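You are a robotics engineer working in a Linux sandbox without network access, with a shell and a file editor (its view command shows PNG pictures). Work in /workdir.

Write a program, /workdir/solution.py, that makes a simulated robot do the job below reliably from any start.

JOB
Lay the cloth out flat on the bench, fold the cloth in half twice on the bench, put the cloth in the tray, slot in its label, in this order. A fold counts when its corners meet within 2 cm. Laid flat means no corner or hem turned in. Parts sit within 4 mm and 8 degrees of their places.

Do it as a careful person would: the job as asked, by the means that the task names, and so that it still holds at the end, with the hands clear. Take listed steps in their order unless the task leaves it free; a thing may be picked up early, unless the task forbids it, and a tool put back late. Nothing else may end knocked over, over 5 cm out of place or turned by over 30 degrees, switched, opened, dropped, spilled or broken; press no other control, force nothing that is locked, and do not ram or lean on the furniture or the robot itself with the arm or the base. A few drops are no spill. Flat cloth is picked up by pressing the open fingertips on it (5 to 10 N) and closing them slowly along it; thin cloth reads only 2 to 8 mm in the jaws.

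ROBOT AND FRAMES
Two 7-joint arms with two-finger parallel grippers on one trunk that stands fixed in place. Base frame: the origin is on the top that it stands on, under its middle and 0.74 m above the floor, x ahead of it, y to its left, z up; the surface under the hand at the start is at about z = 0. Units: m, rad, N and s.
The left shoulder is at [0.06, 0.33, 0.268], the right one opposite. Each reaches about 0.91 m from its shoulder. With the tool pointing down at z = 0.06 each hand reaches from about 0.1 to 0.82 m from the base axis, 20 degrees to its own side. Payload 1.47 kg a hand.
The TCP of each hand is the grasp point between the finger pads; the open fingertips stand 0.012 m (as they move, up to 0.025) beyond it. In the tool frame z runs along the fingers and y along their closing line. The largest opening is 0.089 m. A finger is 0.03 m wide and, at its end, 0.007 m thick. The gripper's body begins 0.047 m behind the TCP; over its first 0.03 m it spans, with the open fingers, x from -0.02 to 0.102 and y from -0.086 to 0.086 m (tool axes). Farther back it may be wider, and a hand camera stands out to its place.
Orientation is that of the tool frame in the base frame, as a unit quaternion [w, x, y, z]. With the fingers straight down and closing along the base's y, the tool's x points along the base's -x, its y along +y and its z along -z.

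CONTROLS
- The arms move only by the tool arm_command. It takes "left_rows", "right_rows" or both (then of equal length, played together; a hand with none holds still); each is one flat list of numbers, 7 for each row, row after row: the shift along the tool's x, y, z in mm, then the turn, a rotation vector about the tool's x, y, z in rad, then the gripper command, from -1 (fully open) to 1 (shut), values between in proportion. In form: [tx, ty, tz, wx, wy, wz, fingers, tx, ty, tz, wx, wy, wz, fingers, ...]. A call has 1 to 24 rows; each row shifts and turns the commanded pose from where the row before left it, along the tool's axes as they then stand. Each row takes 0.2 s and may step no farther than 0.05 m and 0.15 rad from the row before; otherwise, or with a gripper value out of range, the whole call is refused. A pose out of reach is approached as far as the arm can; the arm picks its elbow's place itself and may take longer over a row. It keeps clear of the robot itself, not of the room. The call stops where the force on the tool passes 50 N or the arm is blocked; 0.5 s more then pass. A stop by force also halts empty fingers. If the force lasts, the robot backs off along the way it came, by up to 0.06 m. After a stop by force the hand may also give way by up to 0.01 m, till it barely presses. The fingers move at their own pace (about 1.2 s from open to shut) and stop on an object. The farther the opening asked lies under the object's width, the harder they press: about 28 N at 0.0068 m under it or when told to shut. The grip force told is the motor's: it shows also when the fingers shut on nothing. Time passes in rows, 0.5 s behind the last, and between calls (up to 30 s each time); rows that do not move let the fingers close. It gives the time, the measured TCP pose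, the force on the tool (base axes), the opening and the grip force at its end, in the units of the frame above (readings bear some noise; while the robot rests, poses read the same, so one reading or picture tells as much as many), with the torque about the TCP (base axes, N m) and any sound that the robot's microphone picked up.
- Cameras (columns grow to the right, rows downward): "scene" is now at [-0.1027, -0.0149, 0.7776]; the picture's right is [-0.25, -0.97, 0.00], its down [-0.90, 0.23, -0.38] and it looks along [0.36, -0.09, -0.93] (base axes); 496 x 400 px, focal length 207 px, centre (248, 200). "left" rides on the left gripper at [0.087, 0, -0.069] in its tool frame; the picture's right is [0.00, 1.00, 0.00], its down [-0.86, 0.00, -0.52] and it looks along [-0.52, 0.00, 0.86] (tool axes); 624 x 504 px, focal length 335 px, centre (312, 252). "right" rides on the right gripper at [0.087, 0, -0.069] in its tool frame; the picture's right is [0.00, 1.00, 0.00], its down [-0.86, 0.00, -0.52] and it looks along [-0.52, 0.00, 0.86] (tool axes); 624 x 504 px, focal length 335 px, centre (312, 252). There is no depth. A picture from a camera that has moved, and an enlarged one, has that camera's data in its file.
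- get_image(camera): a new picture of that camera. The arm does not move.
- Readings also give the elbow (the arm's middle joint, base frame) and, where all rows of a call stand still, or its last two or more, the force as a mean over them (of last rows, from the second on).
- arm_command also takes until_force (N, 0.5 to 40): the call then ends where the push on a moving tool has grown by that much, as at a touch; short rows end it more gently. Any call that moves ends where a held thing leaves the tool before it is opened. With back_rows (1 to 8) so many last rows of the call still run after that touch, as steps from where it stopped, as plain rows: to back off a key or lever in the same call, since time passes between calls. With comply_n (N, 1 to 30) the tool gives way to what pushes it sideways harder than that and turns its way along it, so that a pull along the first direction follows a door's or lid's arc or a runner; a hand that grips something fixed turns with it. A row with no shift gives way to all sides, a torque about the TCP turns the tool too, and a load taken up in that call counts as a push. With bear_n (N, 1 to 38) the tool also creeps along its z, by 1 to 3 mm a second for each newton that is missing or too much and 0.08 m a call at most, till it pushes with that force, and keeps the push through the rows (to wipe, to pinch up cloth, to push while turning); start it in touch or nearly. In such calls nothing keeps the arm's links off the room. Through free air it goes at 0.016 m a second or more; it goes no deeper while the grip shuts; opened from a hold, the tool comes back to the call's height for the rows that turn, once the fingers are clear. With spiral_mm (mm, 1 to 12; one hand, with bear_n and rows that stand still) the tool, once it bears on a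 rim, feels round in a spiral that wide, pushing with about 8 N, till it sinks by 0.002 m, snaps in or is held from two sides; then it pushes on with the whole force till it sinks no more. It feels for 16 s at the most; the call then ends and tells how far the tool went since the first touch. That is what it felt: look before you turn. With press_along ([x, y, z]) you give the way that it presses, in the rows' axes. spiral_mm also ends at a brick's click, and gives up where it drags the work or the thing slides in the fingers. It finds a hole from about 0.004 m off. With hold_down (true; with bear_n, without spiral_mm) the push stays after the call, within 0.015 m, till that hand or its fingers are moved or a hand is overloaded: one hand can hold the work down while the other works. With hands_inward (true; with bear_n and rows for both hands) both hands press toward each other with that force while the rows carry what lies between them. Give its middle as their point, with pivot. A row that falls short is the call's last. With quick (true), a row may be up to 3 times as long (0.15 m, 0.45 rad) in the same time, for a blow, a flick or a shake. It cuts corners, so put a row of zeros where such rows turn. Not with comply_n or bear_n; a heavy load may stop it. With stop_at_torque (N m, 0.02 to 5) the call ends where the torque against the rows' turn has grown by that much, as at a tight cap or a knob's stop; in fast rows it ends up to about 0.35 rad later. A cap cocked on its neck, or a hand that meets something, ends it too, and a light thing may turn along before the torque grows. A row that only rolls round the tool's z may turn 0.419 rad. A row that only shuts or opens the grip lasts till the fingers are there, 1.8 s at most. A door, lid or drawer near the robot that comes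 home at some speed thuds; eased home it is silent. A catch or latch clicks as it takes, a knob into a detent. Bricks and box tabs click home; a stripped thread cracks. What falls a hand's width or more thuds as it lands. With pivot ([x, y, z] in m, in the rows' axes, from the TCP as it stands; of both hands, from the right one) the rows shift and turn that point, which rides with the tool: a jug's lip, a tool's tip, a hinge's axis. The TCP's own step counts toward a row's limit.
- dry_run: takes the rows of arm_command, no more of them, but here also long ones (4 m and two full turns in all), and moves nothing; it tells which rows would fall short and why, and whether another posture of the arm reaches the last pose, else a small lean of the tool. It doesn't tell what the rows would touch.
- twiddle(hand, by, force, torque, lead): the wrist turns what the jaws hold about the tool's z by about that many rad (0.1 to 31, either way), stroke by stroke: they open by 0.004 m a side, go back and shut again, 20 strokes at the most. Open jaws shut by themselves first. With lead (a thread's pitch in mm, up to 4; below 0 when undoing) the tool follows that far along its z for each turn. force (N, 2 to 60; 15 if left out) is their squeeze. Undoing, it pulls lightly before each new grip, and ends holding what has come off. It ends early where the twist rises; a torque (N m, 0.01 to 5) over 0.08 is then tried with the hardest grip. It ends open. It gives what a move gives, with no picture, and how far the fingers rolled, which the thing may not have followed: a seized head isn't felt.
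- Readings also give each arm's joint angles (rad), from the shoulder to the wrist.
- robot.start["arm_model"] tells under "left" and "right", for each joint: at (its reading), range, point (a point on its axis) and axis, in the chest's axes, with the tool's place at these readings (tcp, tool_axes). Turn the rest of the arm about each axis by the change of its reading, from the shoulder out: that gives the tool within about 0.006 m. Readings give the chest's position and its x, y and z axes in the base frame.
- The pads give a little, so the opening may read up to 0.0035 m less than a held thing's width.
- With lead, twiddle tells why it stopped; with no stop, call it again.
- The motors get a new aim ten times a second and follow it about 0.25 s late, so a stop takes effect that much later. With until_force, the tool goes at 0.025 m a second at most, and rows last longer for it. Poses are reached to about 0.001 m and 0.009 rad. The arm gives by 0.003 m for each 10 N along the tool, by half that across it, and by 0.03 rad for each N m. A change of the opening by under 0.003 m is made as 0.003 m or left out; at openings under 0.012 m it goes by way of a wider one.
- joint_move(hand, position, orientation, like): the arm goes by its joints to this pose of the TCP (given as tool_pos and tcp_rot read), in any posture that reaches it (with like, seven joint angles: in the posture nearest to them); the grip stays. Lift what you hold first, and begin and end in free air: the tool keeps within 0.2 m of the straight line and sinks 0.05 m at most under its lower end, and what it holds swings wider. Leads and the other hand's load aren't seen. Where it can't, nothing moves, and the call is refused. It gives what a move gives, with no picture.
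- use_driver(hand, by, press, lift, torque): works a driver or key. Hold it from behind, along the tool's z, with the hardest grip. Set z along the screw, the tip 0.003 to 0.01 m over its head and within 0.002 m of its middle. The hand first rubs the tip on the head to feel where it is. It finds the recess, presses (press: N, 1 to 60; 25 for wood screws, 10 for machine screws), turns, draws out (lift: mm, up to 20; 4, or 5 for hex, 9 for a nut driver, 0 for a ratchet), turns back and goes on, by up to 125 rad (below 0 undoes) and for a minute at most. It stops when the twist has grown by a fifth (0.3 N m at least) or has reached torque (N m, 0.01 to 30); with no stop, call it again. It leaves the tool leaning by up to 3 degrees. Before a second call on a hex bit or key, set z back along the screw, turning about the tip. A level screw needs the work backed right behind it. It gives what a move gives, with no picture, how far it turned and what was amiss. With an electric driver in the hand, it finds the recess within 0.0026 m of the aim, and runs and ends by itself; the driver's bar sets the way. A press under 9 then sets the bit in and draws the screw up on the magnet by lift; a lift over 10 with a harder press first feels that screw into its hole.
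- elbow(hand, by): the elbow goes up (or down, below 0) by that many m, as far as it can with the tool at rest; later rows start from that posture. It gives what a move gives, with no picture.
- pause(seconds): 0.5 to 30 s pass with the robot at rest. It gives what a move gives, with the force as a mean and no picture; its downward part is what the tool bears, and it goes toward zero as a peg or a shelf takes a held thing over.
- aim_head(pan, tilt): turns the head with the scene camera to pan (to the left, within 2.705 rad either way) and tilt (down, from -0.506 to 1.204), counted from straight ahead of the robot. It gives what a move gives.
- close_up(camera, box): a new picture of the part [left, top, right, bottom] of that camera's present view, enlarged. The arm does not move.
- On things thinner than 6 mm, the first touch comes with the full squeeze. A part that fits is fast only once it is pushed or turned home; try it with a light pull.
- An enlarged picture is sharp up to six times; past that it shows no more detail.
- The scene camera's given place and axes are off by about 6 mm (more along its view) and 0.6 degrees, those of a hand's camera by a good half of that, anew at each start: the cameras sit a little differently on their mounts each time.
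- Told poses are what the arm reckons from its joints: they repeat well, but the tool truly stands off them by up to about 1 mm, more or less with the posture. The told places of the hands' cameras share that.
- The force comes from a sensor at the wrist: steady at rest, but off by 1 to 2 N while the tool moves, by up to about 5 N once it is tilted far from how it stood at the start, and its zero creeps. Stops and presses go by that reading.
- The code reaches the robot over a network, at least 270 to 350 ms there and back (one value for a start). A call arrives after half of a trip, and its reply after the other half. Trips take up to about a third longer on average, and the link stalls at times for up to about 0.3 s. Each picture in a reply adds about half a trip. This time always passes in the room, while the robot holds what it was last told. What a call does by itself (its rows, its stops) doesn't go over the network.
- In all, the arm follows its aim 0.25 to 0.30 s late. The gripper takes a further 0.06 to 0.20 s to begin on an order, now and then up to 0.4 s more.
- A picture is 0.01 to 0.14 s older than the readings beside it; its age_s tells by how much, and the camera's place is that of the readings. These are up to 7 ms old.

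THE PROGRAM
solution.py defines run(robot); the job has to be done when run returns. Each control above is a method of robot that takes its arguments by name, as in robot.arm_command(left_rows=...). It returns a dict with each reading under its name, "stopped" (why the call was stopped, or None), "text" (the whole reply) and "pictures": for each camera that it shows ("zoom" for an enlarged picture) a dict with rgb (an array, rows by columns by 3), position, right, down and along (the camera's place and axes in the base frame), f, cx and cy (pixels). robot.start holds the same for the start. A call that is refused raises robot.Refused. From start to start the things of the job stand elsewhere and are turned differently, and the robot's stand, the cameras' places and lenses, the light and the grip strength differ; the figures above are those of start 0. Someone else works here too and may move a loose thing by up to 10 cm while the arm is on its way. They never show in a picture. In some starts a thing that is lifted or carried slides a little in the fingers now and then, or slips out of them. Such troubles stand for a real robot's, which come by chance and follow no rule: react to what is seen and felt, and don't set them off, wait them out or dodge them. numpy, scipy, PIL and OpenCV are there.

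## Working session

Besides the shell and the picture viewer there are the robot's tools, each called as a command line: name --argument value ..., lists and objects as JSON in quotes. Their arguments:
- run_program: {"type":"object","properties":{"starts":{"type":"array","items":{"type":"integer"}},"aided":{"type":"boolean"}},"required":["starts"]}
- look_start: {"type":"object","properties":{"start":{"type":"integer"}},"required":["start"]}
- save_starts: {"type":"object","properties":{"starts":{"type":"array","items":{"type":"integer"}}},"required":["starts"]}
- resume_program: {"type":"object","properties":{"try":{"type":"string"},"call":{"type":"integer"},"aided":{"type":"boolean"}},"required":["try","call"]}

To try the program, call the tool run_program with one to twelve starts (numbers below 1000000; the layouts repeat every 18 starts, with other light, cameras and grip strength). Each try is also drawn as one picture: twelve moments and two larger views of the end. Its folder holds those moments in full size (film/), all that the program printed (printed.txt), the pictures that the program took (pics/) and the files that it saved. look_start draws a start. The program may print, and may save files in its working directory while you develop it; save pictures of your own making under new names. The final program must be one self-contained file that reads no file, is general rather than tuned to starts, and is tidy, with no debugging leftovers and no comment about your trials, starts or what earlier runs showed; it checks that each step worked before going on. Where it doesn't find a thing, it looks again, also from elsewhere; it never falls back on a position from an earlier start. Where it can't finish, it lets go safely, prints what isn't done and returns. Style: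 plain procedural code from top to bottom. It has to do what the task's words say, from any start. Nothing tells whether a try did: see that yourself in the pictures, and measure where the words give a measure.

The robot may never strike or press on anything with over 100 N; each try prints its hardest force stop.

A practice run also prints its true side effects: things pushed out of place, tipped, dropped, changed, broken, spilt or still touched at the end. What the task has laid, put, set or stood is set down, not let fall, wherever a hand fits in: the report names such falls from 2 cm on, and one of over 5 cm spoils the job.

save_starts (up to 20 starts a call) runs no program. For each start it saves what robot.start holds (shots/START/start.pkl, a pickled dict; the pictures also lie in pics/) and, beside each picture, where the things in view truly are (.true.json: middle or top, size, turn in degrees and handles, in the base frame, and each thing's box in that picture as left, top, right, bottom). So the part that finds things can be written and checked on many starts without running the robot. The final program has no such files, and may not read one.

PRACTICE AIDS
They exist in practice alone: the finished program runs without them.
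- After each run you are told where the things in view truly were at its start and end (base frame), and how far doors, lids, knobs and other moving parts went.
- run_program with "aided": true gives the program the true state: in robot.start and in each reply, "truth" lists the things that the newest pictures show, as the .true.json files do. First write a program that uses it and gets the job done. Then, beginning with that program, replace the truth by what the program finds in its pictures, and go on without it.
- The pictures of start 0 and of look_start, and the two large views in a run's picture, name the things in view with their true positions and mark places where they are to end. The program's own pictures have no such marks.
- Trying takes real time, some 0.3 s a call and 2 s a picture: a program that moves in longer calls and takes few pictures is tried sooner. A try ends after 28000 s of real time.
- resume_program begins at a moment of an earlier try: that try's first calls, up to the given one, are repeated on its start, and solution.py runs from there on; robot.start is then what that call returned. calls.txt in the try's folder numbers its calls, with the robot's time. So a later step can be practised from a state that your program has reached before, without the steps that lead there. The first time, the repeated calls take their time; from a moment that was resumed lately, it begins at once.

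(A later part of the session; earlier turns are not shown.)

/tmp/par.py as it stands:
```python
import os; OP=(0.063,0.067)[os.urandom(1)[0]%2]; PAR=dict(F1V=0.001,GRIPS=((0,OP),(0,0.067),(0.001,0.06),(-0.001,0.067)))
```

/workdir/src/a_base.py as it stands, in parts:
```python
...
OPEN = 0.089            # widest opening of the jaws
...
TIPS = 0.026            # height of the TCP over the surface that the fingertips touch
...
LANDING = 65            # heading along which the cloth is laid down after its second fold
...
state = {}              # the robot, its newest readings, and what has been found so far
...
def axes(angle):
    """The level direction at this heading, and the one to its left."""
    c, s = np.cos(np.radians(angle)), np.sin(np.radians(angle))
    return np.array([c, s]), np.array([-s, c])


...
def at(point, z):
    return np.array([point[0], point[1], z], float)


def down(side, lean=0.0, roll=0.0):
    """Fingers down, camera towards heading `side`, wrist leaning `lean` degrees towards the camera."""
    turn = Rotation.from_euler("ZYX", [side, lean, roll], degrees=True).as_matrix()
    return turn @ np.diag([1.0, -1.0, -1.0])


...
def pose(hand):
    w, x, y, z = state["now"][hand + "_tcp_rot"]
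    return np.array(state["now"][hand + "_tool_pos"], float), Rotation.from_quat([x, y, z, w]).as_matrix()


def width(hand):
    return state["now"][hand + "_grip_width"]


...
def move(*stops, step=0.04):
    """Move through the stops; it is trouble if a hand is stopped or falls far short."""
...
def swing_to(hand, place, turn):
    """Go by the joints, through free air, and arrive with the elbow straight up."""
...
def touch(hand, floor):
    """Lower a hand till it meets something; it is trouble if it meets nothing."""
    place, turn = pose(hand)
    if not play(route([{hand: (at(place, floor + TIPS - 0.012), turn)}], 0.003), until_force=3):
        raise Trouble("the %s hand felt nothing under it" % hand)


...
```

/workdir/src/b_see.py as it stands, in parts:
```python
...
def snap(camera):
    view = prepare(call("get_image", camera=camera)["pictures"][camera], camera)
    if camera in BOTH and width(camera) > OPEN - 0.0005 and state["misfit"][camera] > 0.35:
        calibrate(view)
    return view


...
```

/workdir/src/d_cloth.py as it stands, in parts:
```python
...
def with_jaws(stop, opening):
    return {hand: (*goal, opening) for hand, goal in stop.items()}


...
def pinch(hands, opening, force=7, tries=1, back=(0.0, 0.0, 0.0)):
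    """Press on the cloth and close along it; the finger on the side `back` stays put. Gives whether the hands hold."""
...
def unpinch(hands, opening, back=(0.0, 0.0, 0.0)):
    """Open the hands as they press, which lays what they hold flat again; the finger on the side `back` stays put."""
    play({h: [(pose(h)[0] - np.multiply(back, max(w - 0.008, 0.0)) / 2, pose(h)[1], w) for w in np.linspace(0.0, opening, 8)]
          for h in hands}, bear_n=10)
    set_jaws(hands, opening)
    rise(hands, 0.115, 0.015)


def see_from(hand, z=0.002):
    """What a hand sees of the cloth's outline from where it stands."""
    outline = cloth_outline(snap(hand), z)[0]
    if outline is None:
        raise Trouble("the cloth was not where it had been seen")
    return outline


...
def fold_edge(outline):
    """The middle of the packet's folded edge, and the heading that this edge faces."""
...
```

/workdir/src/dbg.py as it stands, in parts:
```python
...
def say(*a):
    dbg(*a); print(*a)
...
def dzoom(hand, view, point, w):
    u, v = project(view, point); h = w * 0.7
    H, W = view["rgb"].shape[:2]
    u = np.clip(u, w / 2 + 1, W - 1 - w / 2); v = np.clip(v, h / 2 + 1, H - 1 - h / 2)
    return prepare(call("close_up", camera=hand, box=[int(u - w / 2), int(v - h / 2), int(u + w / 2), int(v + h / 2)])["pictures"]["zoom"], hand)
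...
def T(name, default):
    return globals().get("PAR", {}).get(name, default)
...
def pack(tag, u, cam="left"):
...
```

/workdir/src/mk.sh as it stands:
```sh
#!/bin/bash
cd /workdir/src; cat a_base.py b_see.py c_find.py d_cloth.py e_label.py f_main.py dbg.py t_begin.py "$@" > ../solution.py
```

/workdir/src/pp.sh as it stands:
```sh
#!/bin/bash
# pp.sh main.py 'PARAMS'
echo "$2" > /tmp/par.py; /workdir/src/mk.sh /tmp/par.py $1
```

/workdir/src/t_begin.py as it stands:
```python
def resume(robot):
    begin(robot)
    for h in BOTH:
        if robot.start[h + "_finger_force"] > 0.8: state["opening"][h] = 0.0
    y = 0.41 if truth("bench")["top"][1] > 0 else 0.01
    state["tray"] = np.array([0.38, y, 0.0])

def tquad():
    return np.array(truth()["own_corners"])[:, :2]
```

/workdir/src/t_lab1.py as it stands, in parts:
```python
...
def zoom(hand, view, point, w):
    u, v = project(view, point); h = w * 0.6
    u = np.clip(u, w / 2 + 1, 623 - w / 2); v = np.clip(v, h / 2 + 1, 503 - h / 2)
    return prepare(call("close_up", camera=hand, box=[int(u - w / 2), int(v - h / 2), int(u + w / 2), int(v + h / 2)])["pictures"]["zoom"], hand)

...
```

View /tmp/m.png

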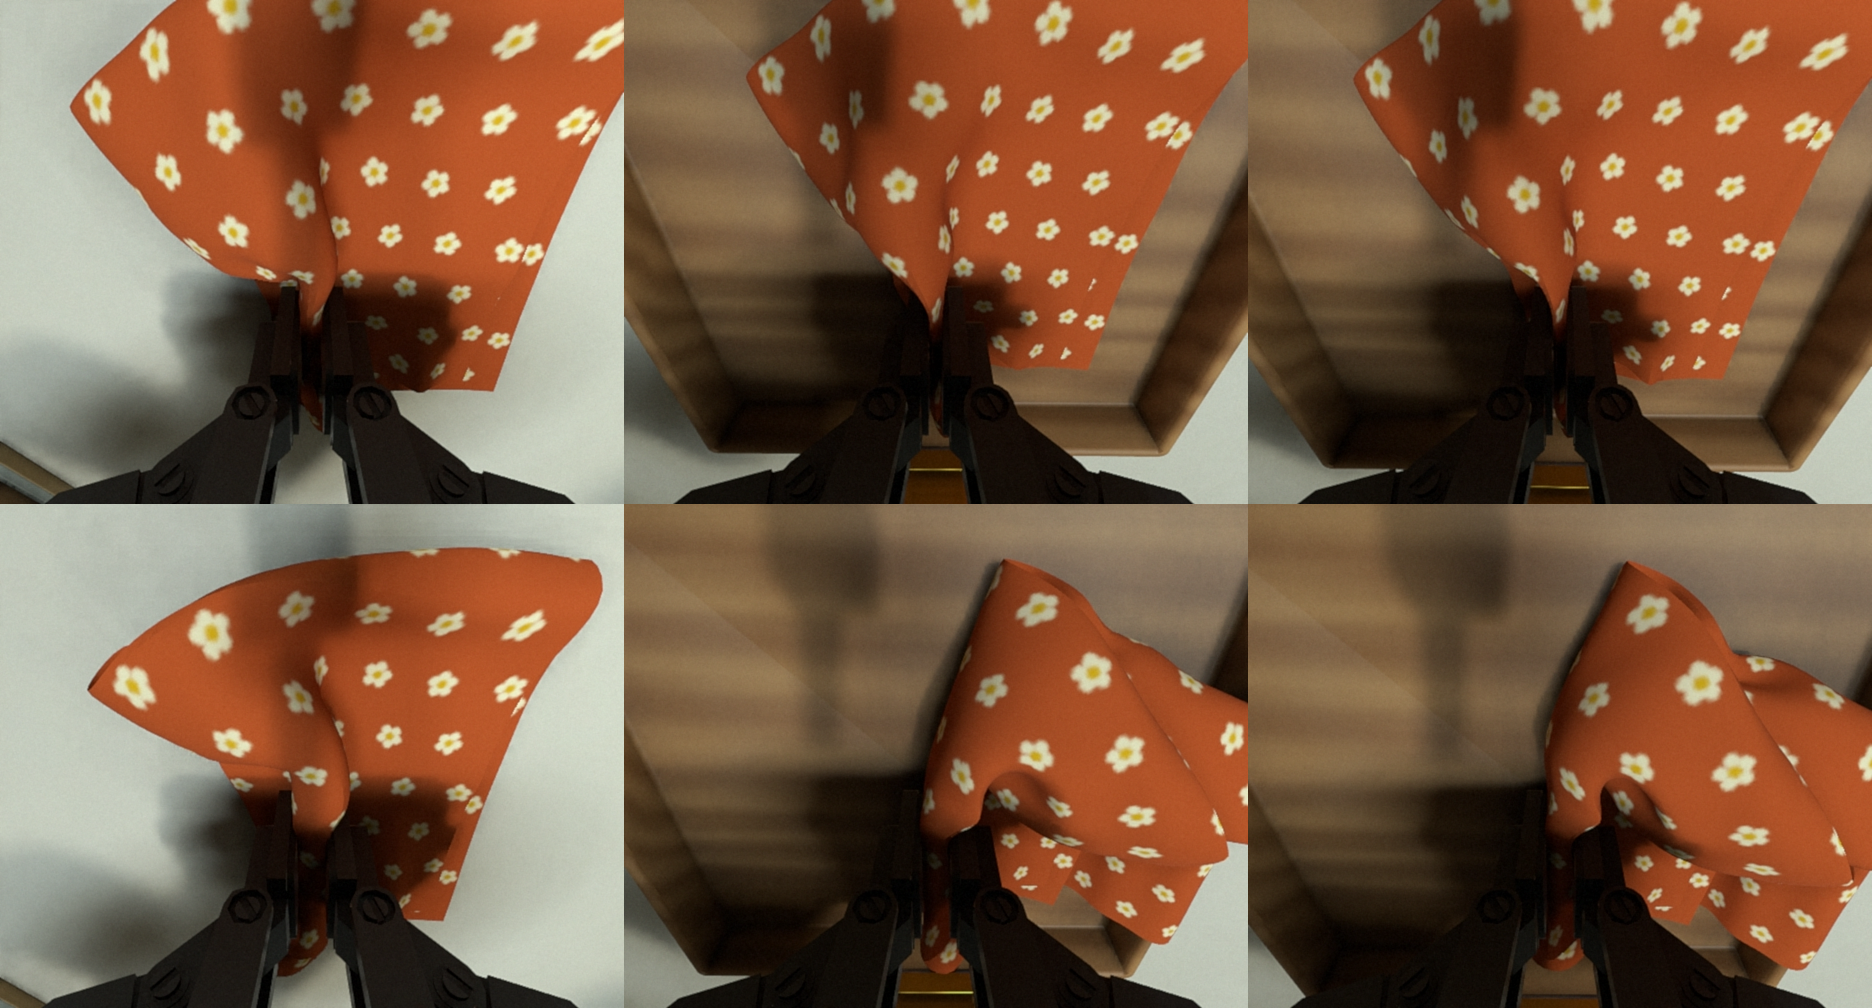

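```bash
cd /workdir/src; cat > t_s3.py <<'E'
def side(tag, u):
    if tag in T("PICS", ()):
        v = snap("right"); p = pose("left")[0]
        dzoom("right", v, p - at(0.04 * u, 0.03), 260)
        pack(tag, u, "right")
def lead(tips, z, way, lean):
    return {"left": (at(tips + TIPS * np.sin(np.radians(lean)) * axes(way)[0], z), down(way, lean))}
def run(robot):
    resume(robot); print(PAR)
    if T("PICS", ()): swing_to("right", np.array([0.25, -0.36, 0.12]), down(-120, 42))
    v = snap("left"); C = tquad().mean(0)
    seen = C + 0.145 * axes(LANDING)[0] - 0.065 * axes(LANDING)[1]
    move(with_jaws(lead(seen - 0.04 * axes(LANDING)[0], 0.15, LANDING, 0), OPEN))
    edge, ahead = fold_edge(see_from("left", 0.006)); u, v = axes(ahead)
    W, F, D, L = T("W", 0.04), T("F", 12), T("D", 0.013), T("L", 0)
    tips = edge - D * u + T("LAT", 0.0) * v
    move(*[with_jaws(lead(tips, z, ahead, 0), W) for z in (0.07, 0.05)], step=0.02)
    pinch(["left"], W, F, 3)
    say("scoop %.1f" % (1000 * width("left")))
    side("closed", u)
    move(lead(tips, 0.05, ahead, L / 4), step=0.012); u, v = axes(90)
    tray = state["tray"][:2] + T("LAT", 0.0) * v
    move(*[lead(tray + forth * u, z, 90, L * s) for forth, z, s in ((-0.17, 0.135, 1), (-0.03, 0.15, 1))], step=0.012); side("up", u)
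    move(*[lead(tray + forth * u, z, 90, L * s) for forth, z, s in ((-0.015, 0.12, 1), (0.035, 0.08, 0.5), (0.06, 0.055, 0))], step=0.012)
    side("down", u)
    touch("left", 0.014)
    unpinch(["left"], W + T("MORE", 0.004))
    pack("in tray", u)
E
./pp.sh t_s3.py 'PAR=dict(PICS=("closed","up","down"))'
```

```text
(no output)
```

resume_program --try "195_start78" --call 72 --aided true

```text
start 78: the program ran to its end; ended at 217 s after 24 calls; force stops 0; side effects: none; picture: runs/205_start78/film.png
truly, at the start (base frame, m): cloth middle [0.229, -0.733, 0.006], its own corners [[0.345, -0.859, 0.003], [0.385, -0.655, 0.005], [0.096, -0.626, 0.001], [0.083, -0.764, 0.001]], 60% lying open; bench top [0.225, -0.22, 0.0], turned 90.0 degrees; tray top [0.38, 0.01, 0.014], turned 90.0 degrees; label card middle [0.55, -0.03, 0.035], turned 90.0 degrees; tray middle [0.38, 0.01, 0.037], turned 90.0 degrees; fabric project board middle [0.42, 0.01, 0.012], turned 90.0 degrees
truly, at the end (base frame, m): cloth middle [0.376, 0.006, 0.019], its own corners [[0.311, -0.055, 0.015], [0.341, -0.037, 0.017], [0.324, -0.094, 0.016], [0.329, -0.09, 0.015]], 28% lying open; bench top [0.225, -0.22, 0.0], turned 90.0 degrees; tray top [0.38, 0.01, 0.014], turned 90.0 degrees; label card middle [0.55, -0.03, 0.035], turned 90.0 degrees; tray middle [0.38, 0.01, 0.037], turned 90.0 degrees; fabric project board middle [0.42, 0.01, 0.012], turned 90.0 degrees
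{'PICS': ('closed', 'up', 'down')}
scoop 2.0
closed   al [2, 6, -5, -3] lat [2, -2, 2, -2] | outer 4 inner -2 gap 8 rot 0 m 7 MAX 11 top 23
up       al [5, 19, -15, -9] lat [9, -12, 4, -2] | outer 14 inner -6 gap 24 rot 8 m 27 MAX 56 top 139
down     al [15, 31, -24, -21] lat [13, -10, 2, -4] | outer 16 inner -3 gap 46 rot 9 m 29 MAX 56 top 48
in tray  al [14, 32, -25, -21] lat [15, -15, 2, -3] | outer 18 inner -4 gap 46 rot 13 m 35 MAX 59 top 48
```

```bash
cd /workdir; cat > dev/zm.py <<'E'
from PIL import Image
import glob,sys
n=int(sys.argv[1]); k=int(sys.argv[2]) if len(sys.argv)>2 else 3
D=sorted(glob.glob('/workdir/runs/*'))[-n:]
W=Image.new('RGB',((k+1)*500,n*400))
for r,d in enumerate(D):
    for c,f in enumerate(sorted(glob.glob(d+'/pics/*zoom.png'))[-k:]+sorted(glob.glob(d+'/pics/*left.png'))[-1:]):
        W.paste(Image.open(f).convert('RGB').rotate(180).resize((500,400),Image.LANCZOS),(500*c,400*r))
W.save('/tmp/m.png')
E
python3 dev/zm.py 1
```

```text
(no output)
```

View /tmp/m.png

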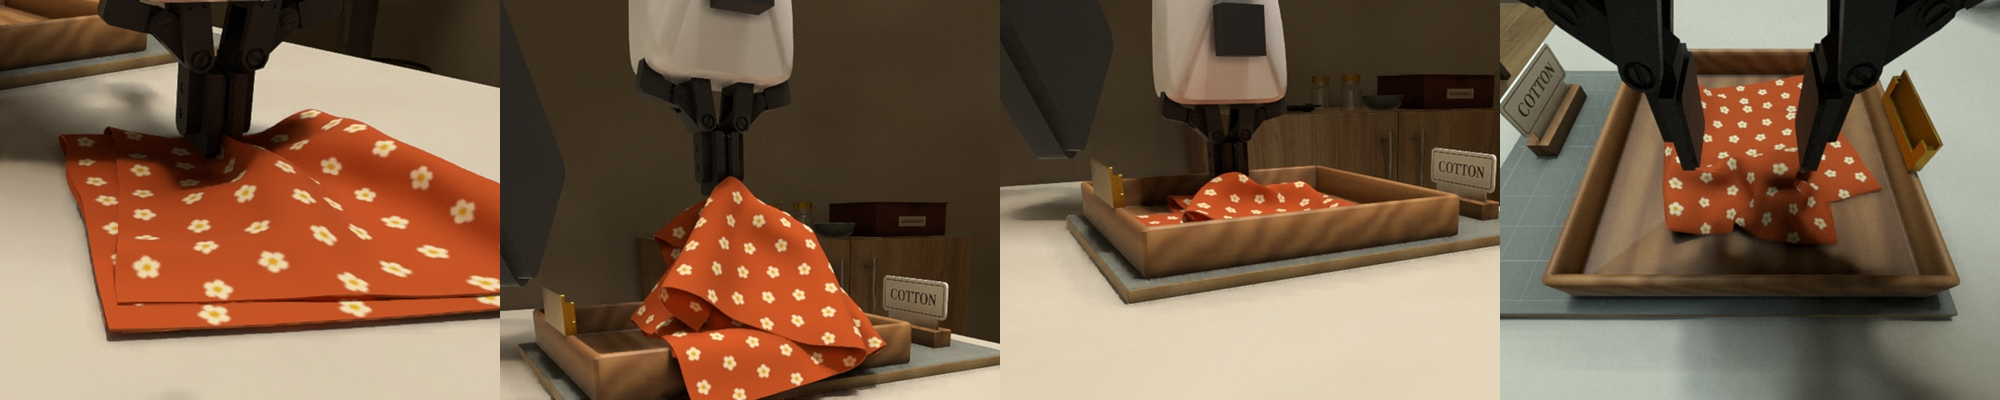

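```bash
cd /workdir; for d in runs/*; do n=$(basename $d | cut -c1-3); if [ $((10#$n)) -lt 164 ] && grep -qE "^(scoop|end |pinched|carried|tray)" $d/printed.txt 2>/dev/null; then echo "== $(basename $d) $(grep -h '^PAR' $d/solution.py 2>/dev/null | cut -c1-170)"; grep -E "^(packet|scoop|end |in tray)" $d/printed.txt | cut -c1-125 | (head -2; tail -1); fi; done 2>/dev/null | tail -150; ls runs/163*/
```

```text
== 096_start3 
scoop 2  along [9, 1, -15, 6] lat [21, -18, -21, 18] z [-2, 2, 0, 0] max 49 top 36
in tray  along [11, -1, -22, 11] lat [19, -17, -18, 17] z [-2, 1, 1, -1] max 50 top 51
== 115_start40 
scoop 2  along [2, 7, -7, -2] lat [3, -9, 3, 2] z [-2, 1, 1, -2] max 18 top 23
in tray  along [-6, 28, -13, -10] lat [1, -4, 0, 2] z [-2, 1, 1, -2] max 40 top 38
== 115_start41 
scoop 4  along [0, 4, -3, -1] lat [2, -2, 4, -4] z [-1, 2, 1, -1] max 10 top 27
in tray  along [-3, 8, -3, -2] lat [4, -5, 5, -3] z [-2, 1, 1, -1] max 15 top 36
== 115_start42 
scoop 5  along [2, 2, -4, 0] lat [3, -9, 2, 5] z [-2, 1, 1, -2] max 15 top 31
in tray  along [-1, 12, -9, -2] lat [5, -11, -1, 6] z [-2, 1, 1, -1] max 23 top 37
== 115_start44 
scoop 6  along [3, 0, -4, 1] lat [9, -11, -3, 5] z [-1, 2, 1, -1] max 20 top 34
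in tray  along [0, 0, -2, 1] lat [11, -11, -3, 4] z [-2, 2, 1, -1] max 22 top 49
== 115_start45 
scoop 3  along [-1, 3, -2, 0] lat [5, -5, 1, -1] z [-2, 2, 0, 0] max 12 top 35
in tray  along [-7, 13, -4, -1] lat [2, -1, 0, -1] z [-2, 1, 1, -1] max 20 top 46
== 116_start41 PAR=dict()
packet   along [0, 4, -3, -1] lat [3, -2, 4, -5] z [-1, 2, 1, -1] max 10 top 22
end      along [-62, -10, 39, 34] lat [-99, 60, 23, 16] z [27, -9, -9, -9] max 171 top 52
== 117_start41 PAR=dict()
packet   along [0, 4, -3, -1] lat [3, -2, 4, -5] z [-1, 2, 1, -1] max 10 top 22
scoop 4  along [0, 4, -2, -1] lat [2, -2, 5, -5] z [-1, 2, 1, -1] max 10 top 23
== 118_start41 PAR=dict(T1=-12,T2=-5)
packet   along [0, 4, -3, -1] lat [3, -2, 4, -5] z [-1, 2, 1, -1] max 10 top 22
scoop 5  along [0, 3, -3, 0] lat [3, -3, 4, -4] z [-1, 2, 1, -1] max 9 top 27
== 119_start41 PAR=dict()
packet   along [0, 4, -3, -1] lat [3, -2, 4, -5] z [-1, 2, 1, -1] max 10 top 22
scoop 8  along [0, 4, -3, -1] lat [2, -2, 5, -5] z [-1, 2, 1, -1] max 10 top 29
== 120_start41 PAR=dict()
packet   along [0, 4, -3, -1] lat [3, -2, 4, -5] z [-1, 2, 1, -1] max 10 top 22
scoop 3  along [0, 3, -2, -1] lat [2, -3, 5, -5] z [-2, 2, 0, 0] max 10 top 20
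== 121_start41 PAR=dict()
packet   along [0, 4, -3, -1] lat [3, -2, 4, -5] z [-1, 2, 1, -1] max 10 top 22
scoop 2  along [0, 3, -2, -1] lat [3, -2, 5, -5] z [-1, 2, 1, -1] max 11 top 23
== 122_start41 PAR=dict(W0=0.056,DEPTH=0.047,T0=3)
packet   along [0, 4, -3, -1] lat [3, -2, 4, -5] z [-1, 2, 1, -1] max 10 top 22
scoop 3  along [0, 4, -3, -1] lat [3, -2, 4, -5] z [-1, 2, 1, -1] max 10 top 24
== 123_start45 PAR=dict(W0=0.056,DEPTH=0.047,T0=3)
packet   along [-2, 4, -3, 0] lat [5, -6, 1, 0] z [-2, 2, 0, 0] max 13 top 28
scoop 4  along [-2, 4, -2, 0] lat [5, -7, 1, 0] z [-2, 1, 1, -1] max 14 top 36
== 124_start45 PAR=dict()
packet   along [-2, 4, -3, 0] lat [5, -6, 1, 0] z [-2, 2, 0, 0] max 13 top 28
scoop 8  along [-2, 4, -3, 0] lat [5, -6, 1, 0] z [-2, 2, 0, 0] max 13 top 28
== 125_start40 PAR=dict()
packet   along [3, 4, -5, -1] lat [2, -9, 4, 3] z [-1, 2, 1, -1] max 16 top 23
scoop 4  along [3, 3, -5, -1] lat [3, -10, 4, 3] z [-1, 2, 1, -1] max 16 top 22
== 126_start41 PAR=dict()
packet   along [0, 4, -3, -1] lat [3, -2, 4, -5] z [-1, 2, 1, -1] max 10 top 22
scoop 10 along [0, 4, -3, -1] lat [3, -2, 4, -5] z [-1, 2, 1, -1] max 10 top 27
== 127_start45 PAR=dict()
packet   along [-2, 4, -3, 0] lat [5, -6, 1, 0] z [-2, 2, 0, 0] max 13 top 28
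scoop 3  along [-2, 5, -3, 0] lat [5, -6, 1, 0] z [-2, 2, 0, 0] max 14 top 37
== 128_start40 PAR=dict()
packet   along [3, 5, -6, -2] lat [3, -9, 4, 3] z [-1, 2, 1, -1] max 16 top 23
scoop 2  along [3, 6, -7, -2] lat [4, -9, 3, 2] z [-2, 1, 1, -2] max 18 top 24
== 129_start41 PAR=dict(PICS=1, PATH=[[(-0.17,0.115,-25)],[(-0.03,0.12,-45)],[(0.036,0.08,-25),(0.061,0.05,0)]])
packet   along [0, 4, -3, -1] lat [3, -2, 4, -5] z [-1, 2, 1, -1] max 10 top 22
scoop 8  along [0, 3, -3, 0] lat [2, -2, 5, -4] z [-1, 2, 1, -1] max 9 top 27
== 130_start45 PAR=dict(PICS=1, PATH=[[(-0.17,0.115,-25)],[(-0.03,0.12,-45)],[(0.036,0.08,-25),(0.061,0.05,0)]])
packet   along [-2, 4, -3, 0] lat [5, -6, 1, 0] z [-2, 2, 0, 0] max 13 top 28
scoop 3  along [-2, 5, -3, -1] lat [5, -6, 1, 0] z [-2, 1, 1, -1] max 13 top 33
== 131_start41 PAR=dict(PATH=[[(-0.185,0.075,-30),(-0.15,0.105,-55)],[(-0.03,0.11,-65)],[(0.036,0.08,-35),(0.061,0.05,0)]])
packet   along [0, 4, -3, -1] lat [3, -2, 4, -5] z [-1, 2, 1, -1] max 10 top 22
scoop 8  along [0, 4, -2, -1] lat [2, -3, 4, -4] z [-1, 2, 1, -1] max 9 top 29
== 132_start45 PAR=dict(PATH=[[(-0.185,0.075,-30),(-0.15,0.105,-55)],[(-0.03,0.11,-65)],[(0.036,0.08,-35),(0.061,0.05,0)]])
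packet   along [-2, 4, -3, 0] lat [5, -6, 1, 0] z [-2, 2, 0, 0] max 13 top 28
scoop 3  along [-2, 4, -3, 0] lat [5, -6, 1, -1] z [-2, 1, 1, -1] max 13 top 37
== 133_start40 PAR=dict(PATH=[[(-0.185,0.075,-30),(-0.15,0.105,-55)],[(-0.03,0.11,-65)],[(0.036,0.08,-35),(0.061,0.05,0)]])
packet   along [3, 4, -6, -2] lat [3, -9, 4, 3] z [-1, 2, 1, -1] max 16 top 23
scoop 6  along [2, 7, -7, -2] lat [3, -9, 3, 3] z [-1, 2, 1, -1] max 18 top 24
== 134_start41 PAR=dict(PATH=[[(-0.185,0.075,-30),(-0.15,0.105,-55)],[(-0.03,0.11,-65)],[(0.036,0.08,-35),(0.061,0.05,0)]])
packet   along [0, 4, -3, -1] lat [3, -2, 4, -5] z [-1, 2, 1, -1] max 10 top 22
scoop 4  along [-1, 7, -4, -2] lat [3, -2, 4, -5] z [-1, 2, 1, -1] max 13 top 27
== 137_start41 PAR=dict(LX=0.41, LAND=[[(-0.17,0.175,30),(-0.15,0.135,30),(-0.065,0.09,30),(-0.025,0.06,30),(0,0.04,30)]], PATH=[[(-0.088,0.18,0)],[(-0.07,0.145,0),(0.0,0.10,0)],[(0.04,
scoop 6 4 along [6, -1, -7, 1] lat [6, -6, 3, -3] z [-1, 3, -1, -1] max 14 top 23
end      along [1, 7, -6, -2] lat [2, -1, 2, -3] z [-1, 3, -1, -1] max 13 top 36
== 138_start45 PAR=dict(LX=0.405, LAND=[[(-0.17,0.175,40),(-0.15,0.135,40),(-0.065,0.09,40),(-0.025,0.06,35),(0,0.04,30)]], PATH=[[(-0.078,0.18,0),(-0.06,0.145,0),(0.005,0.10,0)],[(0.04
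scoop 4 4 along [3, 0, -3, 1] lat [6, -6, 1, -1] z [-1, 2, 1, -1] max 13 top 21
end      along [3, 8, -9, -1] lat [4, 1, -2, -4] z [-1, 2, 1, -1] max 17 top 43
== 139_start44 PAR=dict(LX=0.405, LAND=[[(-0.17,0.175,40),(-0.15,0.135,40),(-0.065,0.09,40),(-0.025,0.06,35),(0,0.04,30)]], PATH=[[(-0.078,0.18,0),(-0.06,0.145,0),(0.005,0.10,0)],[(0.04
scoop 10 8 along [7, -3, -7, 3] lat [10, -11, -4, 5] z [-1, 2, 1, -1] max 23 top 25
end      along [18, -10, -10, 4] lat [56, 42, -62, -37] z [0, 0, 0, 0] max 121 top 44
== 140_start42 PAR=dict(LX=0.405, LAND=[[(-0.17,0.175,40),(-0.15,0.135,40),(-0.065,0.09,40),(-0.025,0.06,35),(0,0.04,30)]], PATH=[[(-0.078,0.18,0),(-0.06,0.145,0),(0.005,0.10,0)],[(0.04
scoop 3 4 along [5, -1, -4, 1] lat [5, -11, 3, 4] z [-1, 2, 1, -1] max 17 top 26
end      along [7, -5, -6, 4] lat [11, -17, -2, 7] z [-1, 1, 1, -1] max 31 top 38
== 141_start40 PAR=dict(LX=0.405, LAND=[[(-0.17,0.175,40),(-0.15,0.135,40),(-0.065,0.09,40),(-0.025,0.06,35),(0,0.04,30)]], PATH=[[(-0.078,0.18,0),(-0.06,0.145,0),(0.005,0.10,0)],[(0.04
scoop 3 3 along [5, 3, -6, -2] lat [4, -9, 4, 2] z [-1, 2, 1, -1] max 16 top 21
end      along [0, 9, -2, -8] lat [1, -6, 7, -1] z [-2, 1, 1, -2] max 18 top 40
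== 143_start41 PAR=dict(RE=(0.045,40,0.01,0.018), PATH=[[(-0.17,0.085,30)],[(-0.03,0.09,30)],[(0.025,0.075,25),(0.055,0.055,20)]])
packet   along [0, 4, -3, -1] lat [3, -2, 4, -5] z [-1, 2, 1, -1] max 10 top 22
scoop 7  along [0, 4, -3, -1] lat [3, -3, 4, -4] z [-1, 2, 1, -1] max 10 top 30
== 144_start45 PAR=dict(RE=(0.045,40,0.01,0.018), PATH=[[(-0.17,0.085,30)],[(-0.03,0.09,30)],[(0.025,0.075,25),(0.055,0.055,20)]])
packet   along [-2, 4, -3, 0] lat [5, -6, 1, 0] z [-2, 2, 0, 0] max 13 top 28
scoop 3  along [-2, 5, -3, 0] lat [5, -6, 1, 0] z [-2, 2, 0, 0] max 14 top 37
== 145_start41 PAR=dict(RE=(0.042,40,0.01,0.018), PATH=[[(-0.23,0.12,30),(-0.2,0.185,20)],[(-0.07,0.185,20)],[(-0.055,0.14,20),(0.005,0.095,20)],[(0.035,0.07,20),(0.055,0.055,20)]])
packet   along [0, 4, -3, -1] lat [3, -2, 4, -5] z [-1, 2, 1, -1] max 10 top 22
scoop 10 along [0, 4, -3, -1] lat [2, -2, 5, -4] z [-1, 2, 1, -1] max 10 top 27
== 146_start45 PAR=dict(RE=(0.042,40,0.01,0.018), PATH=[[(-0.23,0.12,30),(-0.2,0.185,20)],[(-0.07,0.185,20)],[(-0.055,0.14,20),(0.005,0.095,20)],[(0.035,0.07,20),(0.055,0.055,20)]])
packet   along [-2, 4, -3, 0] lat [5, -6, 1, 0] z [-2, 2, 0, 0] max 13 top 28
scoop 4  along [-2, 5, -3, 0] lat [5, -6, 1, 0] z [-2, 1, 1, -1] max 13 top 32
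== 147_start44 PAR=dict()
scoop 9  along [5, -1, -5, 1] lat [0, 0, 7, -8] z [0, 2, 0, 0] rot -7 max 16 top 29
in tray  along [1, 4, -4, -2] lat [4, -4, 4, -4] z [-2, 1, 1, -1] rot -0 max 11 top 37
== 148_start42 PAR=dict(SL=-0.0005, SR=0.0025)
scoop 7  along [5, 0, -7, 1] lat [5, -11, 3, 2] z [-1, 3, -1, -1] rot 8 max 17 top 32
in tray  along [4, 2, -10, 2] lat [5, -8, 1, 2] z [-1, 2, -1, -1] rot 7 max 15 top 41
== 149_start45 PAR=dict(SL=-0.0005, SR=0.0025)
scoop 3  along [3, 2, -6, 1] lat [1, -1, 7, -7] z [-1, 1, 0, -1] rot -6 max 15 top 21
in tray  along [2, 7, -6, -2] lat [5, -2, 3, -6] z [-1, 2, 1, -1] rot -1 max 14 top 35
== 150_start40 PAR=dict(SL=-0.0005, SR=0.0025)
scoop 4  along [4, 4, -6, -1] lat [2, -7, 4, 1] z [-1, 4, -1, -1] rot 3 max 16 top 23
in tray  along [-2, 12, -6, -5] lat [1, -3, 3, 0] z [-1, 2, 0, -1] rot 0 max 19 top 37
== 151_start41 PAR=dict(SL=-0.0005, SR=0.0025)
scoop 7  along [4, -1, -4, 1] lat [6, -6, 2, -1] z [-1, 2, 1, -1] rot 5 max 13 top 24
in tray  along [-4, 14, -6, -4] lat [5, -1, -2, -2] z [-2, 1, 1, -1] rot 3 max 20 top 39
== 152_start41 PAR=dict(PATH=((-0.17, 0.125, -20), (-0.03, 0.135, -30), (-0.01, 0.10, -25), (0.018, 0.07, -10), (0.04, 0.05, 0)))
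scoop 6  along [4, -1, -4, 1] lat [5, -7, 2, 0] z [-1, 2, 1, -1] rot 5 max 13 top 27
in tray  along [-4, 13, -7, -4] lat [5, 1, -3, -2] z [-2, 1, 1, -2] rot 3 max 20 top 39
== 153_start40 PAR=dict(PATH=((-0.17, 0.125, -20), (-0.03, 0.135, -30), (-0.01, 0.10, -25), (0.018, 0.07, -10), (0.04, 0.05, 0)))
scoop 9  along [4, 2, -6, -1] lat [2, -7, 4, 1] z [-1, 4, -1, -1] rot 3 max 15 top 25
in tray  along [0, 17, -10, -8] lat [4, -4, 0, -1] z [-1, 2, -1, -1] rot 4 max 27 top 37
== 154_start45 PAR=dict(PATH=((-0.17, 0.125, -20), (-0.03, 0.135, -30), (-0.01, 0.10, -25), (0.018, 0.07, -10), (0.04, 0.05, 0)))
scoop 9  along [3, 1, -5, 2] lat [1, -1, 7, -6] z [-1, 1, 0, -1] rot -6 max 15 top 26
in tray  along [2, 8, -8, -3] lat [4, -1, 4, -7] z [-1, 2, 1, -1] rot -3 max 17 top 35
== 155_start40 PAR=dict(TRACE=1, PATH=((-0.2,0.11,-15),(-0.17, 0.125, -20), (-0.09, 0.13, -25), (-0.03, 0.135, -30), (-0.015, 0.11, -25), (0.033, 0.075, -10), (0.055, 0.05, 0),(0.075,0.
scoop 5  along [5, 2, -6, -1] lat [2, -7, 4, 1] z [-1, 3, -1, -1] rot 3 max 14 top 23
in tray  along [-2, 11, -5, -5] lat [1, -1, 2, -1] z [-1, 3, 0, -1] rot -1 max 18 top 37
== 156_start41 PAR=dict(W0=0.03, DEPTH=0.016, T0=3.5, PATH=((-0.17, 0.135, -10), (-0.03, 0.145, -15), (-0.015, 0.12, -15), (0.04, 0.08, -5), (0.067, 0.05, 0)))
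scoop 3  along [2, 3, -5, -1] lat [5, -5, 1, -1] z [-2, 1, 1, -2] rot 4 max 10 top 28
in tray  along [-2, 8, -4, -1] lat [5, -4, 0, -2] z [-2, 1, 1, -1] rot 4 max 14 top 38
== 157_start40 PAR=dict(W0=0.03, DEPTH=0.016, T0=3.5, PATH=((-0.17, 0.135, -10), (-0.03, 0.145, -15), (-0.015, 0.12, -15), (0.04, 0.08, -5), (0.067, 0.05, 0)))
scoop 8  along [3, 9, -8, -3] lat [3, -9, 4, 1] z [-1, 3, -1, -1] rot 5 max 22 top 27
in tray  along [1, 8, -6, -4] lat [6, -9, 2, 2] z [-1, 2, 0, -1] rot 8 max 18 top 36
== 158_start45 PAR=dict(W0=0.03, DEPTH=0.016, T0=3.5, PATH=((-0.17, 0.135, -10), (-0.03, 0.145, -15), (-0.015, 0.12, -15), (0.04, 0.08, -5), (0.067, 0.05, 0)))
scoop 7  along [3, 1, -6, 2] lat [1, -1, 7, -6] z [-1, 1, 0, -1] rot -6 max 15 top 24
in tray  along [-1, 3, -2, -1] lat [4, -4, 5, -5] z [-1, 2, 1, -1] rot -1 max 9 top 37
== 159_start42 PAR=dict(W0=0.03, DEPTH=0.016, T0=3.5, PATH=((-0.17, 0.135, -10), (-0.03, 0.145, -15), (-0.015, 0.12, -15), (0.04, 0.08, -5), (0.067, 0.05, 0)))
scoop 8  along [6, -1, -6, 2] lat [6, -11, 3, 2] z [-1, 3, -1, -1] rot 8 max 18 top 38
in tray  along [3, 4, -7, -1] lat [6, -9, 2, 2] z [-1, 3, -1, -1] rot 7 max 15 top 42
== 160_start44 PAR=dict(W0=0.03, DEPTH=0.016, T0=3.5, PATH=((-0.17, 0.135, -10), (-0.03, 0.145, -15), (-0.015, 0.12, -15), (0.04, 0.08, -5), (0.067, 0.05, 0)))
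scoop 4  along [5, -1, -6, 2] lat [0, 0, 7, -7] z [0, 2, 0, 0] rot -7 max 16 top 28
in tray  along [2, -2, 0, 0] lat [5, -6, 4, -4] z [-2, 1, 1, -1] rot 2 max 12 top 38
== 161_start41 PAR=dict(W0=0.03, DEPTH=0.018, BACK=1.4, T0=3.5, PATH=((-0.17, 0.14, -20), (-0.03, 0.155, -25), (-0.015, 0.12, -20), (0.04, 0.08, -5), (0.067, 0.05, 0)))
scoop 4  along [4, -1, -4, 2] lat [5, -6, 2, 0] z [-1, 2, 1, -1] rot 5 max 12 top 25
in tray  along [-2, 6, -3, -2] lat [4, -1, 1, -3] z [-2, 1, 1, -1] rot 1 max 10 top 38
== 162_start40 PAR=dict(W0=0.03, DEPTH=0.018, BACK=1.4, T0=3.5, PATH=((-0.17, 0.14, -20), (-0.03, 0.155, -25), (-0.015, 0.12, -20), (0.04, 0.08, -5), (0.067, 0.05, 0)))
scoop 2  along [3, 6, -7, -2] lat [1, -7, 4, 1] z [-1, 3, -1, -1] rot 2 max 18 top 26
in tray  along [1, 21, -12, -11] lat [6, 1, -2, -4] z [-3, 0, 7, -3] rot 2 max 34 top 38
calls.txt
film
film.png
log.txt
pics
printed.txt
solution.py
```

```bash
cd /workdir; for d in runs/*; do if grep -qE "^strip" $d/printed.txt 2>/dev/null; then echo "$(basename $d) $(grep -h '^PAR' $d/solution.py | cut -c1-60) | $(grep -E '^strip' $d/printed.txt | head -1 | cut -c38-)"; fi; done | head -90; grep -ho 'T("F1[A-Z]*"[^)]*)' runs/*/solution.py | sort | uniq -c; grep -E "far corners|over|TRUE|strip|seen" runs/204_start85/log.txt | cut -c1-220 | head -20
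```

```text
110_start22 PAR=dict(AIMS=[(0,0),(0,4),(0,-4)]) | right [7, -7] left [-3, -1] len [293, 287] top 13
111_start22 PAR=dict(AIMS=[(0,0),(0,4),(0,-4),(-3,-3),(0,0)]) | right [7, -7] left [-3, -1] len [293, 287] top 13
112_start3 PAR=dict(AIMS=[(0,0),(0,4),(0,-4),(-3,-3),(0,0)]) | right [3, -5] left [-3, -6] len [289, 290] top 13
113_start22 PAR=dict(AIMS=[(0,0),(0,4),(0,-4),(3,3),(-3,-3),(0,0)]) | right [6, -9] left [-4, -4] len [294, 289] top 13
114_start3 PAR=dict(AIMS=[(0,0),(0,4),(0,-4),(3,3),(-3,-3),(0,0)]) | right [3, -5] left [-3, -6] len [289, 290] top 13
164_start43  | right [4, -5] left [-4, -3] len [290, 288] top 14
164_start46  | right [5, -6] left [-7, -3] len [292, 288] top 14
164_start47  | right [3, -4] left [-6, -3] len [291, 290] top 14
164_start48  | right [2, -3] left [-6, -4] len [291, 292] top 13
164_start49  | right [4, -8] left [-5, -10] len [292, 293] top 13
164_start57  | right [1, -4] left [-5, -3] len [290, 290] top 13
171_start101 PAR=dict() | right [7, -4] left [-7, -2] len [293, 292] top 14
171_start102 PAR=dict() | right [5, -3] left [-13, -3] len [292, 292] top 14
171_start104 PAR=dict() | right [7, -4] left [-11, -2] len [292, 290] top 15
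171_start43 PAR=dict() | right [4, -6] left [-11, -1] len [294, 289] top 14
174_start102 PAR=dict(SEE=1) | right [7, 1] left [-12, -1] len [290, 292] top 14
175_start101 PAR=dict() | right [4, -8] left [-4, -5] len [282, 280] top 13
175_start102 PAR=dict() | right [4, -8] left [-2, -5] len [284, 280] top 13
175_start104 PAR=dict() | right [5, -8] left [-5, -3] len [288, 283] top 14
175_start43 PAR=dict() | right [6, -7] left [-4, -5] len [286, 284] top 14
180_start101 PAR=dict(F1U=0.002,PICS=1) | right [11, -8] left [-1, -3] len [294, 289] top 13
180_start102 PAR=dict(F1U=0.002,PICS=1) | right [9, -8] left [-2, -2] len [293, 287] top 13
180_start43 PAR=dict(F1U=0.002,PICS=1) | right [8, -10] left [-2, -2] len [295, 287] top 13
180_start46 PAR=dict(F1U=0.002,PICS=1) | right [8, -7] left [-2, -1] len [294, 288] top 13
181_start101 PAR=dict(F1U=0.005,F1V=-0.001) | right [8, -5] left [-9, -2] len [294, 291] top 14
181_start102 PAR=dict(F1U=0.005,F1V=-0.001) | right [7, -3] left [-9, -2] len [293, 292] top 14
181_start46 PAR=dict(F1U=0.005,F1V=-0.001) | right [8, -5] left [-8, 0] len [294, 289] top 14
184_start102 PAR=dict(PRE=1,SL=-0.004) | right [7, -3] left [-9, -2] len [293, 292] top 14
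185_start101 PAR=dict(PRE=1,SL=-0.004) | right [11, -8] left [-1, -3] len [294, 289] top 13
186_start46 PAR=dict(PRE=1,SL=-0.004) | right [8, -7] left [-2, -1] len [294, 288] top 13
187_start43 PAR=dict(F1U=0.005,F1V=-0.001,PRE=1,SL=0.001) | right [7, -3] left [-7, -1] len [291, 290] top 14
187_start44 PAR=dict(F1U=0.005,F1V=-0.001,PRE=1,SL=0.001) | right [7, 1] left [-9, -3] len [291, 295] top 14
187_start47 PAR=dict(F1U=0.005,F1V=-0.001,PRE=1,SL=0.001) | right [7, -2] left [-8, -1] len [292, 291] top 14
187_start48 PAR=dict(F1U=0.005,F1V=-0.001,PRE=1,SL=0.001) | right [8, -5] left [-9, -2] len [292, 289] top 14
187_start49 PAR=dict(F1U=0.005,F1V=-0.001,PRE=1,SL=0.001) | right [5, -3] left [-10, -1] len [291, 289] top 14
188_start45 PAR=dict(F1V=-0.002,SL=0.0,LV=[("low",dict(PATH=B+((0.0,0.03 | right [6, -5] left [-9, -5] len [291, 291] top 14
188_start50 PAR=dict(F1V=-0.002,SL=0.0,LV=[("low",dict(PATH=B+((0.0,0.03 | right [7, -3] left [-7, -3] len [292, 292] top 14
189_start65 PAR=dict(PEEK=1) | right [6, 3] left [-19, 5] len [293, 291] top 14
189_start66 PAR=dict(PEEK=1) | right [7, -3] left [-6, -2] len [292, 291] top 14
189_start67 PAR=dict(PEEK=1) | right [6, -6] left [-8, -1] len [293, 288] top 14
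189_start68 PAR=dict(PEEK=1) | right [7, -5] left [-10, -3] len [292, 290] top 15
193_start65 PAR=dict(LTRIES=4, CTRIES=8) | right [6, -7] left [-7, -2] len [294, 289] top 14
193_start70 PAR=dict(LTRIES=4, CTRIES=8) | right [5, -6] left [-11, -3] len [293, 290] top 14
193_start71 PAR=dict(LTRIES=4, CTRIES=8) | right [5, -8] left [-7, -3] len [294, 289] top 14
193_start72 PAR=dict(LTRIES=4, CTRIES=8) | right [7, -6] left [-7, -2] len [294, 290] top 14
193_start73 PAR=dict(LTRIES=4, CTRIES=8) | right [2, -6] left [-11, -2] len [293, 289] top 14
194_start73 PAR=dict(V=[dict(w=0.064),dict(w=0.068,SMO=0.003),dict(w=0.0 | right [2, -6] left [-11, -2] len [293, 289] top 14
195_start74 PAR=dict() | right [8, -5] left [-8, -1] len [294, 290] top 14
195_start76 PAR=dict() | right [8, -6] left [-7, -3] len [291, 287] top 14
195_start77 PAR=dict() | right [7, -6] left [-8, -2] len [295, 292] top 14
195_start78 PAR=dict() | right [4, -5] left [-9, -4] len [289, 288] top 14
195_start93 PAR=dict() | right [5, -4] left [-7, -3] len [291, 290] top 13
204_start111  | right [4, 1] left [-10, 0] len [290, 291] top 14
204_start79  | right [6, -3] left [-14, 1] len [294, 290] top 14
204_start80  | right [9, -5] left [-9, 0] len [294, 289] top 14
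204_start81  | right [7, -4] left [-10, 2] len [293, 288] top 15
204_start82  | right [6, 2] left [-13, 1] len [293, 294] top 15
204_start83  | right [5, 0] left [-12, -2] len [293, 295] top 14
204_start84  | right [9, -4] left [-10, 0] len [294, 290] top 15
204_start85  | right [8, -5] left [-10, 1] len [294, 288] top 14
     29 T("F1A", 0.0)
      7 T("F1A", 1.7)
      7 T("F1U", 0.004)
     64 T("F1U", 0.005)
     35 T("F1V", -0.002)
     22 T("F1V", -0.004)
      7 T("F1V", -0.005)
      7 T("F1V", 0.0)
[14] seen [[340, -860], [387, -661], [104, -619], [85, -759]] [205, 287, 141, 275] 0.0473
[14]   TRUE not flat open 0.60 top 0.030 [[337, -863, 3], [387, -660, 5], [101, -620, 1], [80, -756, 1]] sides [209, 289, 138, 278] max 339
[34] seen [[505, -453], [518, -174], [225, -163], [233, -439]] [280, 293, 276, 273] 0.0767
[34]   TRUE flat open 0.94 top 0.008 [[506, -455, 3], [520, -176, 5], [222, -164, 1], [232, -442, 1]] sides [279, 298, 278, 274] max 407
[39] far corners [506, -455] [519, -174] hands [502, -429, 90] [512, -197, 91] true [[506, -455, 3], [520, -176, 5], [222, -164, 1], [232, -442, 1]]
[73] far corners [440, -460] [357, -191] hands [337, -471, 105] [268, -250, 107] true [[346, -471, 67], [272, -244, 69], [404, -178, 2], [474, -447, 1]]
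[76] far corners [462, -451] [380, -182] hands [361, -457, 79] [293, -236, 79] true [[369, -457, 41], [296, -231, 42], [406, -177, 3], [472, -447, 1]]
[80] far corners [474, -447] [407, -174] hands [422, -436, 51] [353, -216, 52] true [[431, -437, 13], [357, -210, 14], [407, -177, 3], [472, -447, 1]]
[83]    over apart 231.2 pull 4.9 5.5 w 2.0 2.0 z 36 36
[94] seen [[479, -448], [417, -163], [268, -190], [336, -486]] [291, 151, 304, 148] 0.0411
[110] seen [[557, -327], [559, -181], [268, -172], [254, -320]] [146, 291, 149, 303] 0.0408
[110] strip      top-bottom (ahead, left): right [8, -5] left [-10, 1] len [294, 288] top 14
[169] seen [[406, -414], [471, -273], [330, -208], [276, -345]] [156, 155, 148, 147] 0.0208
```

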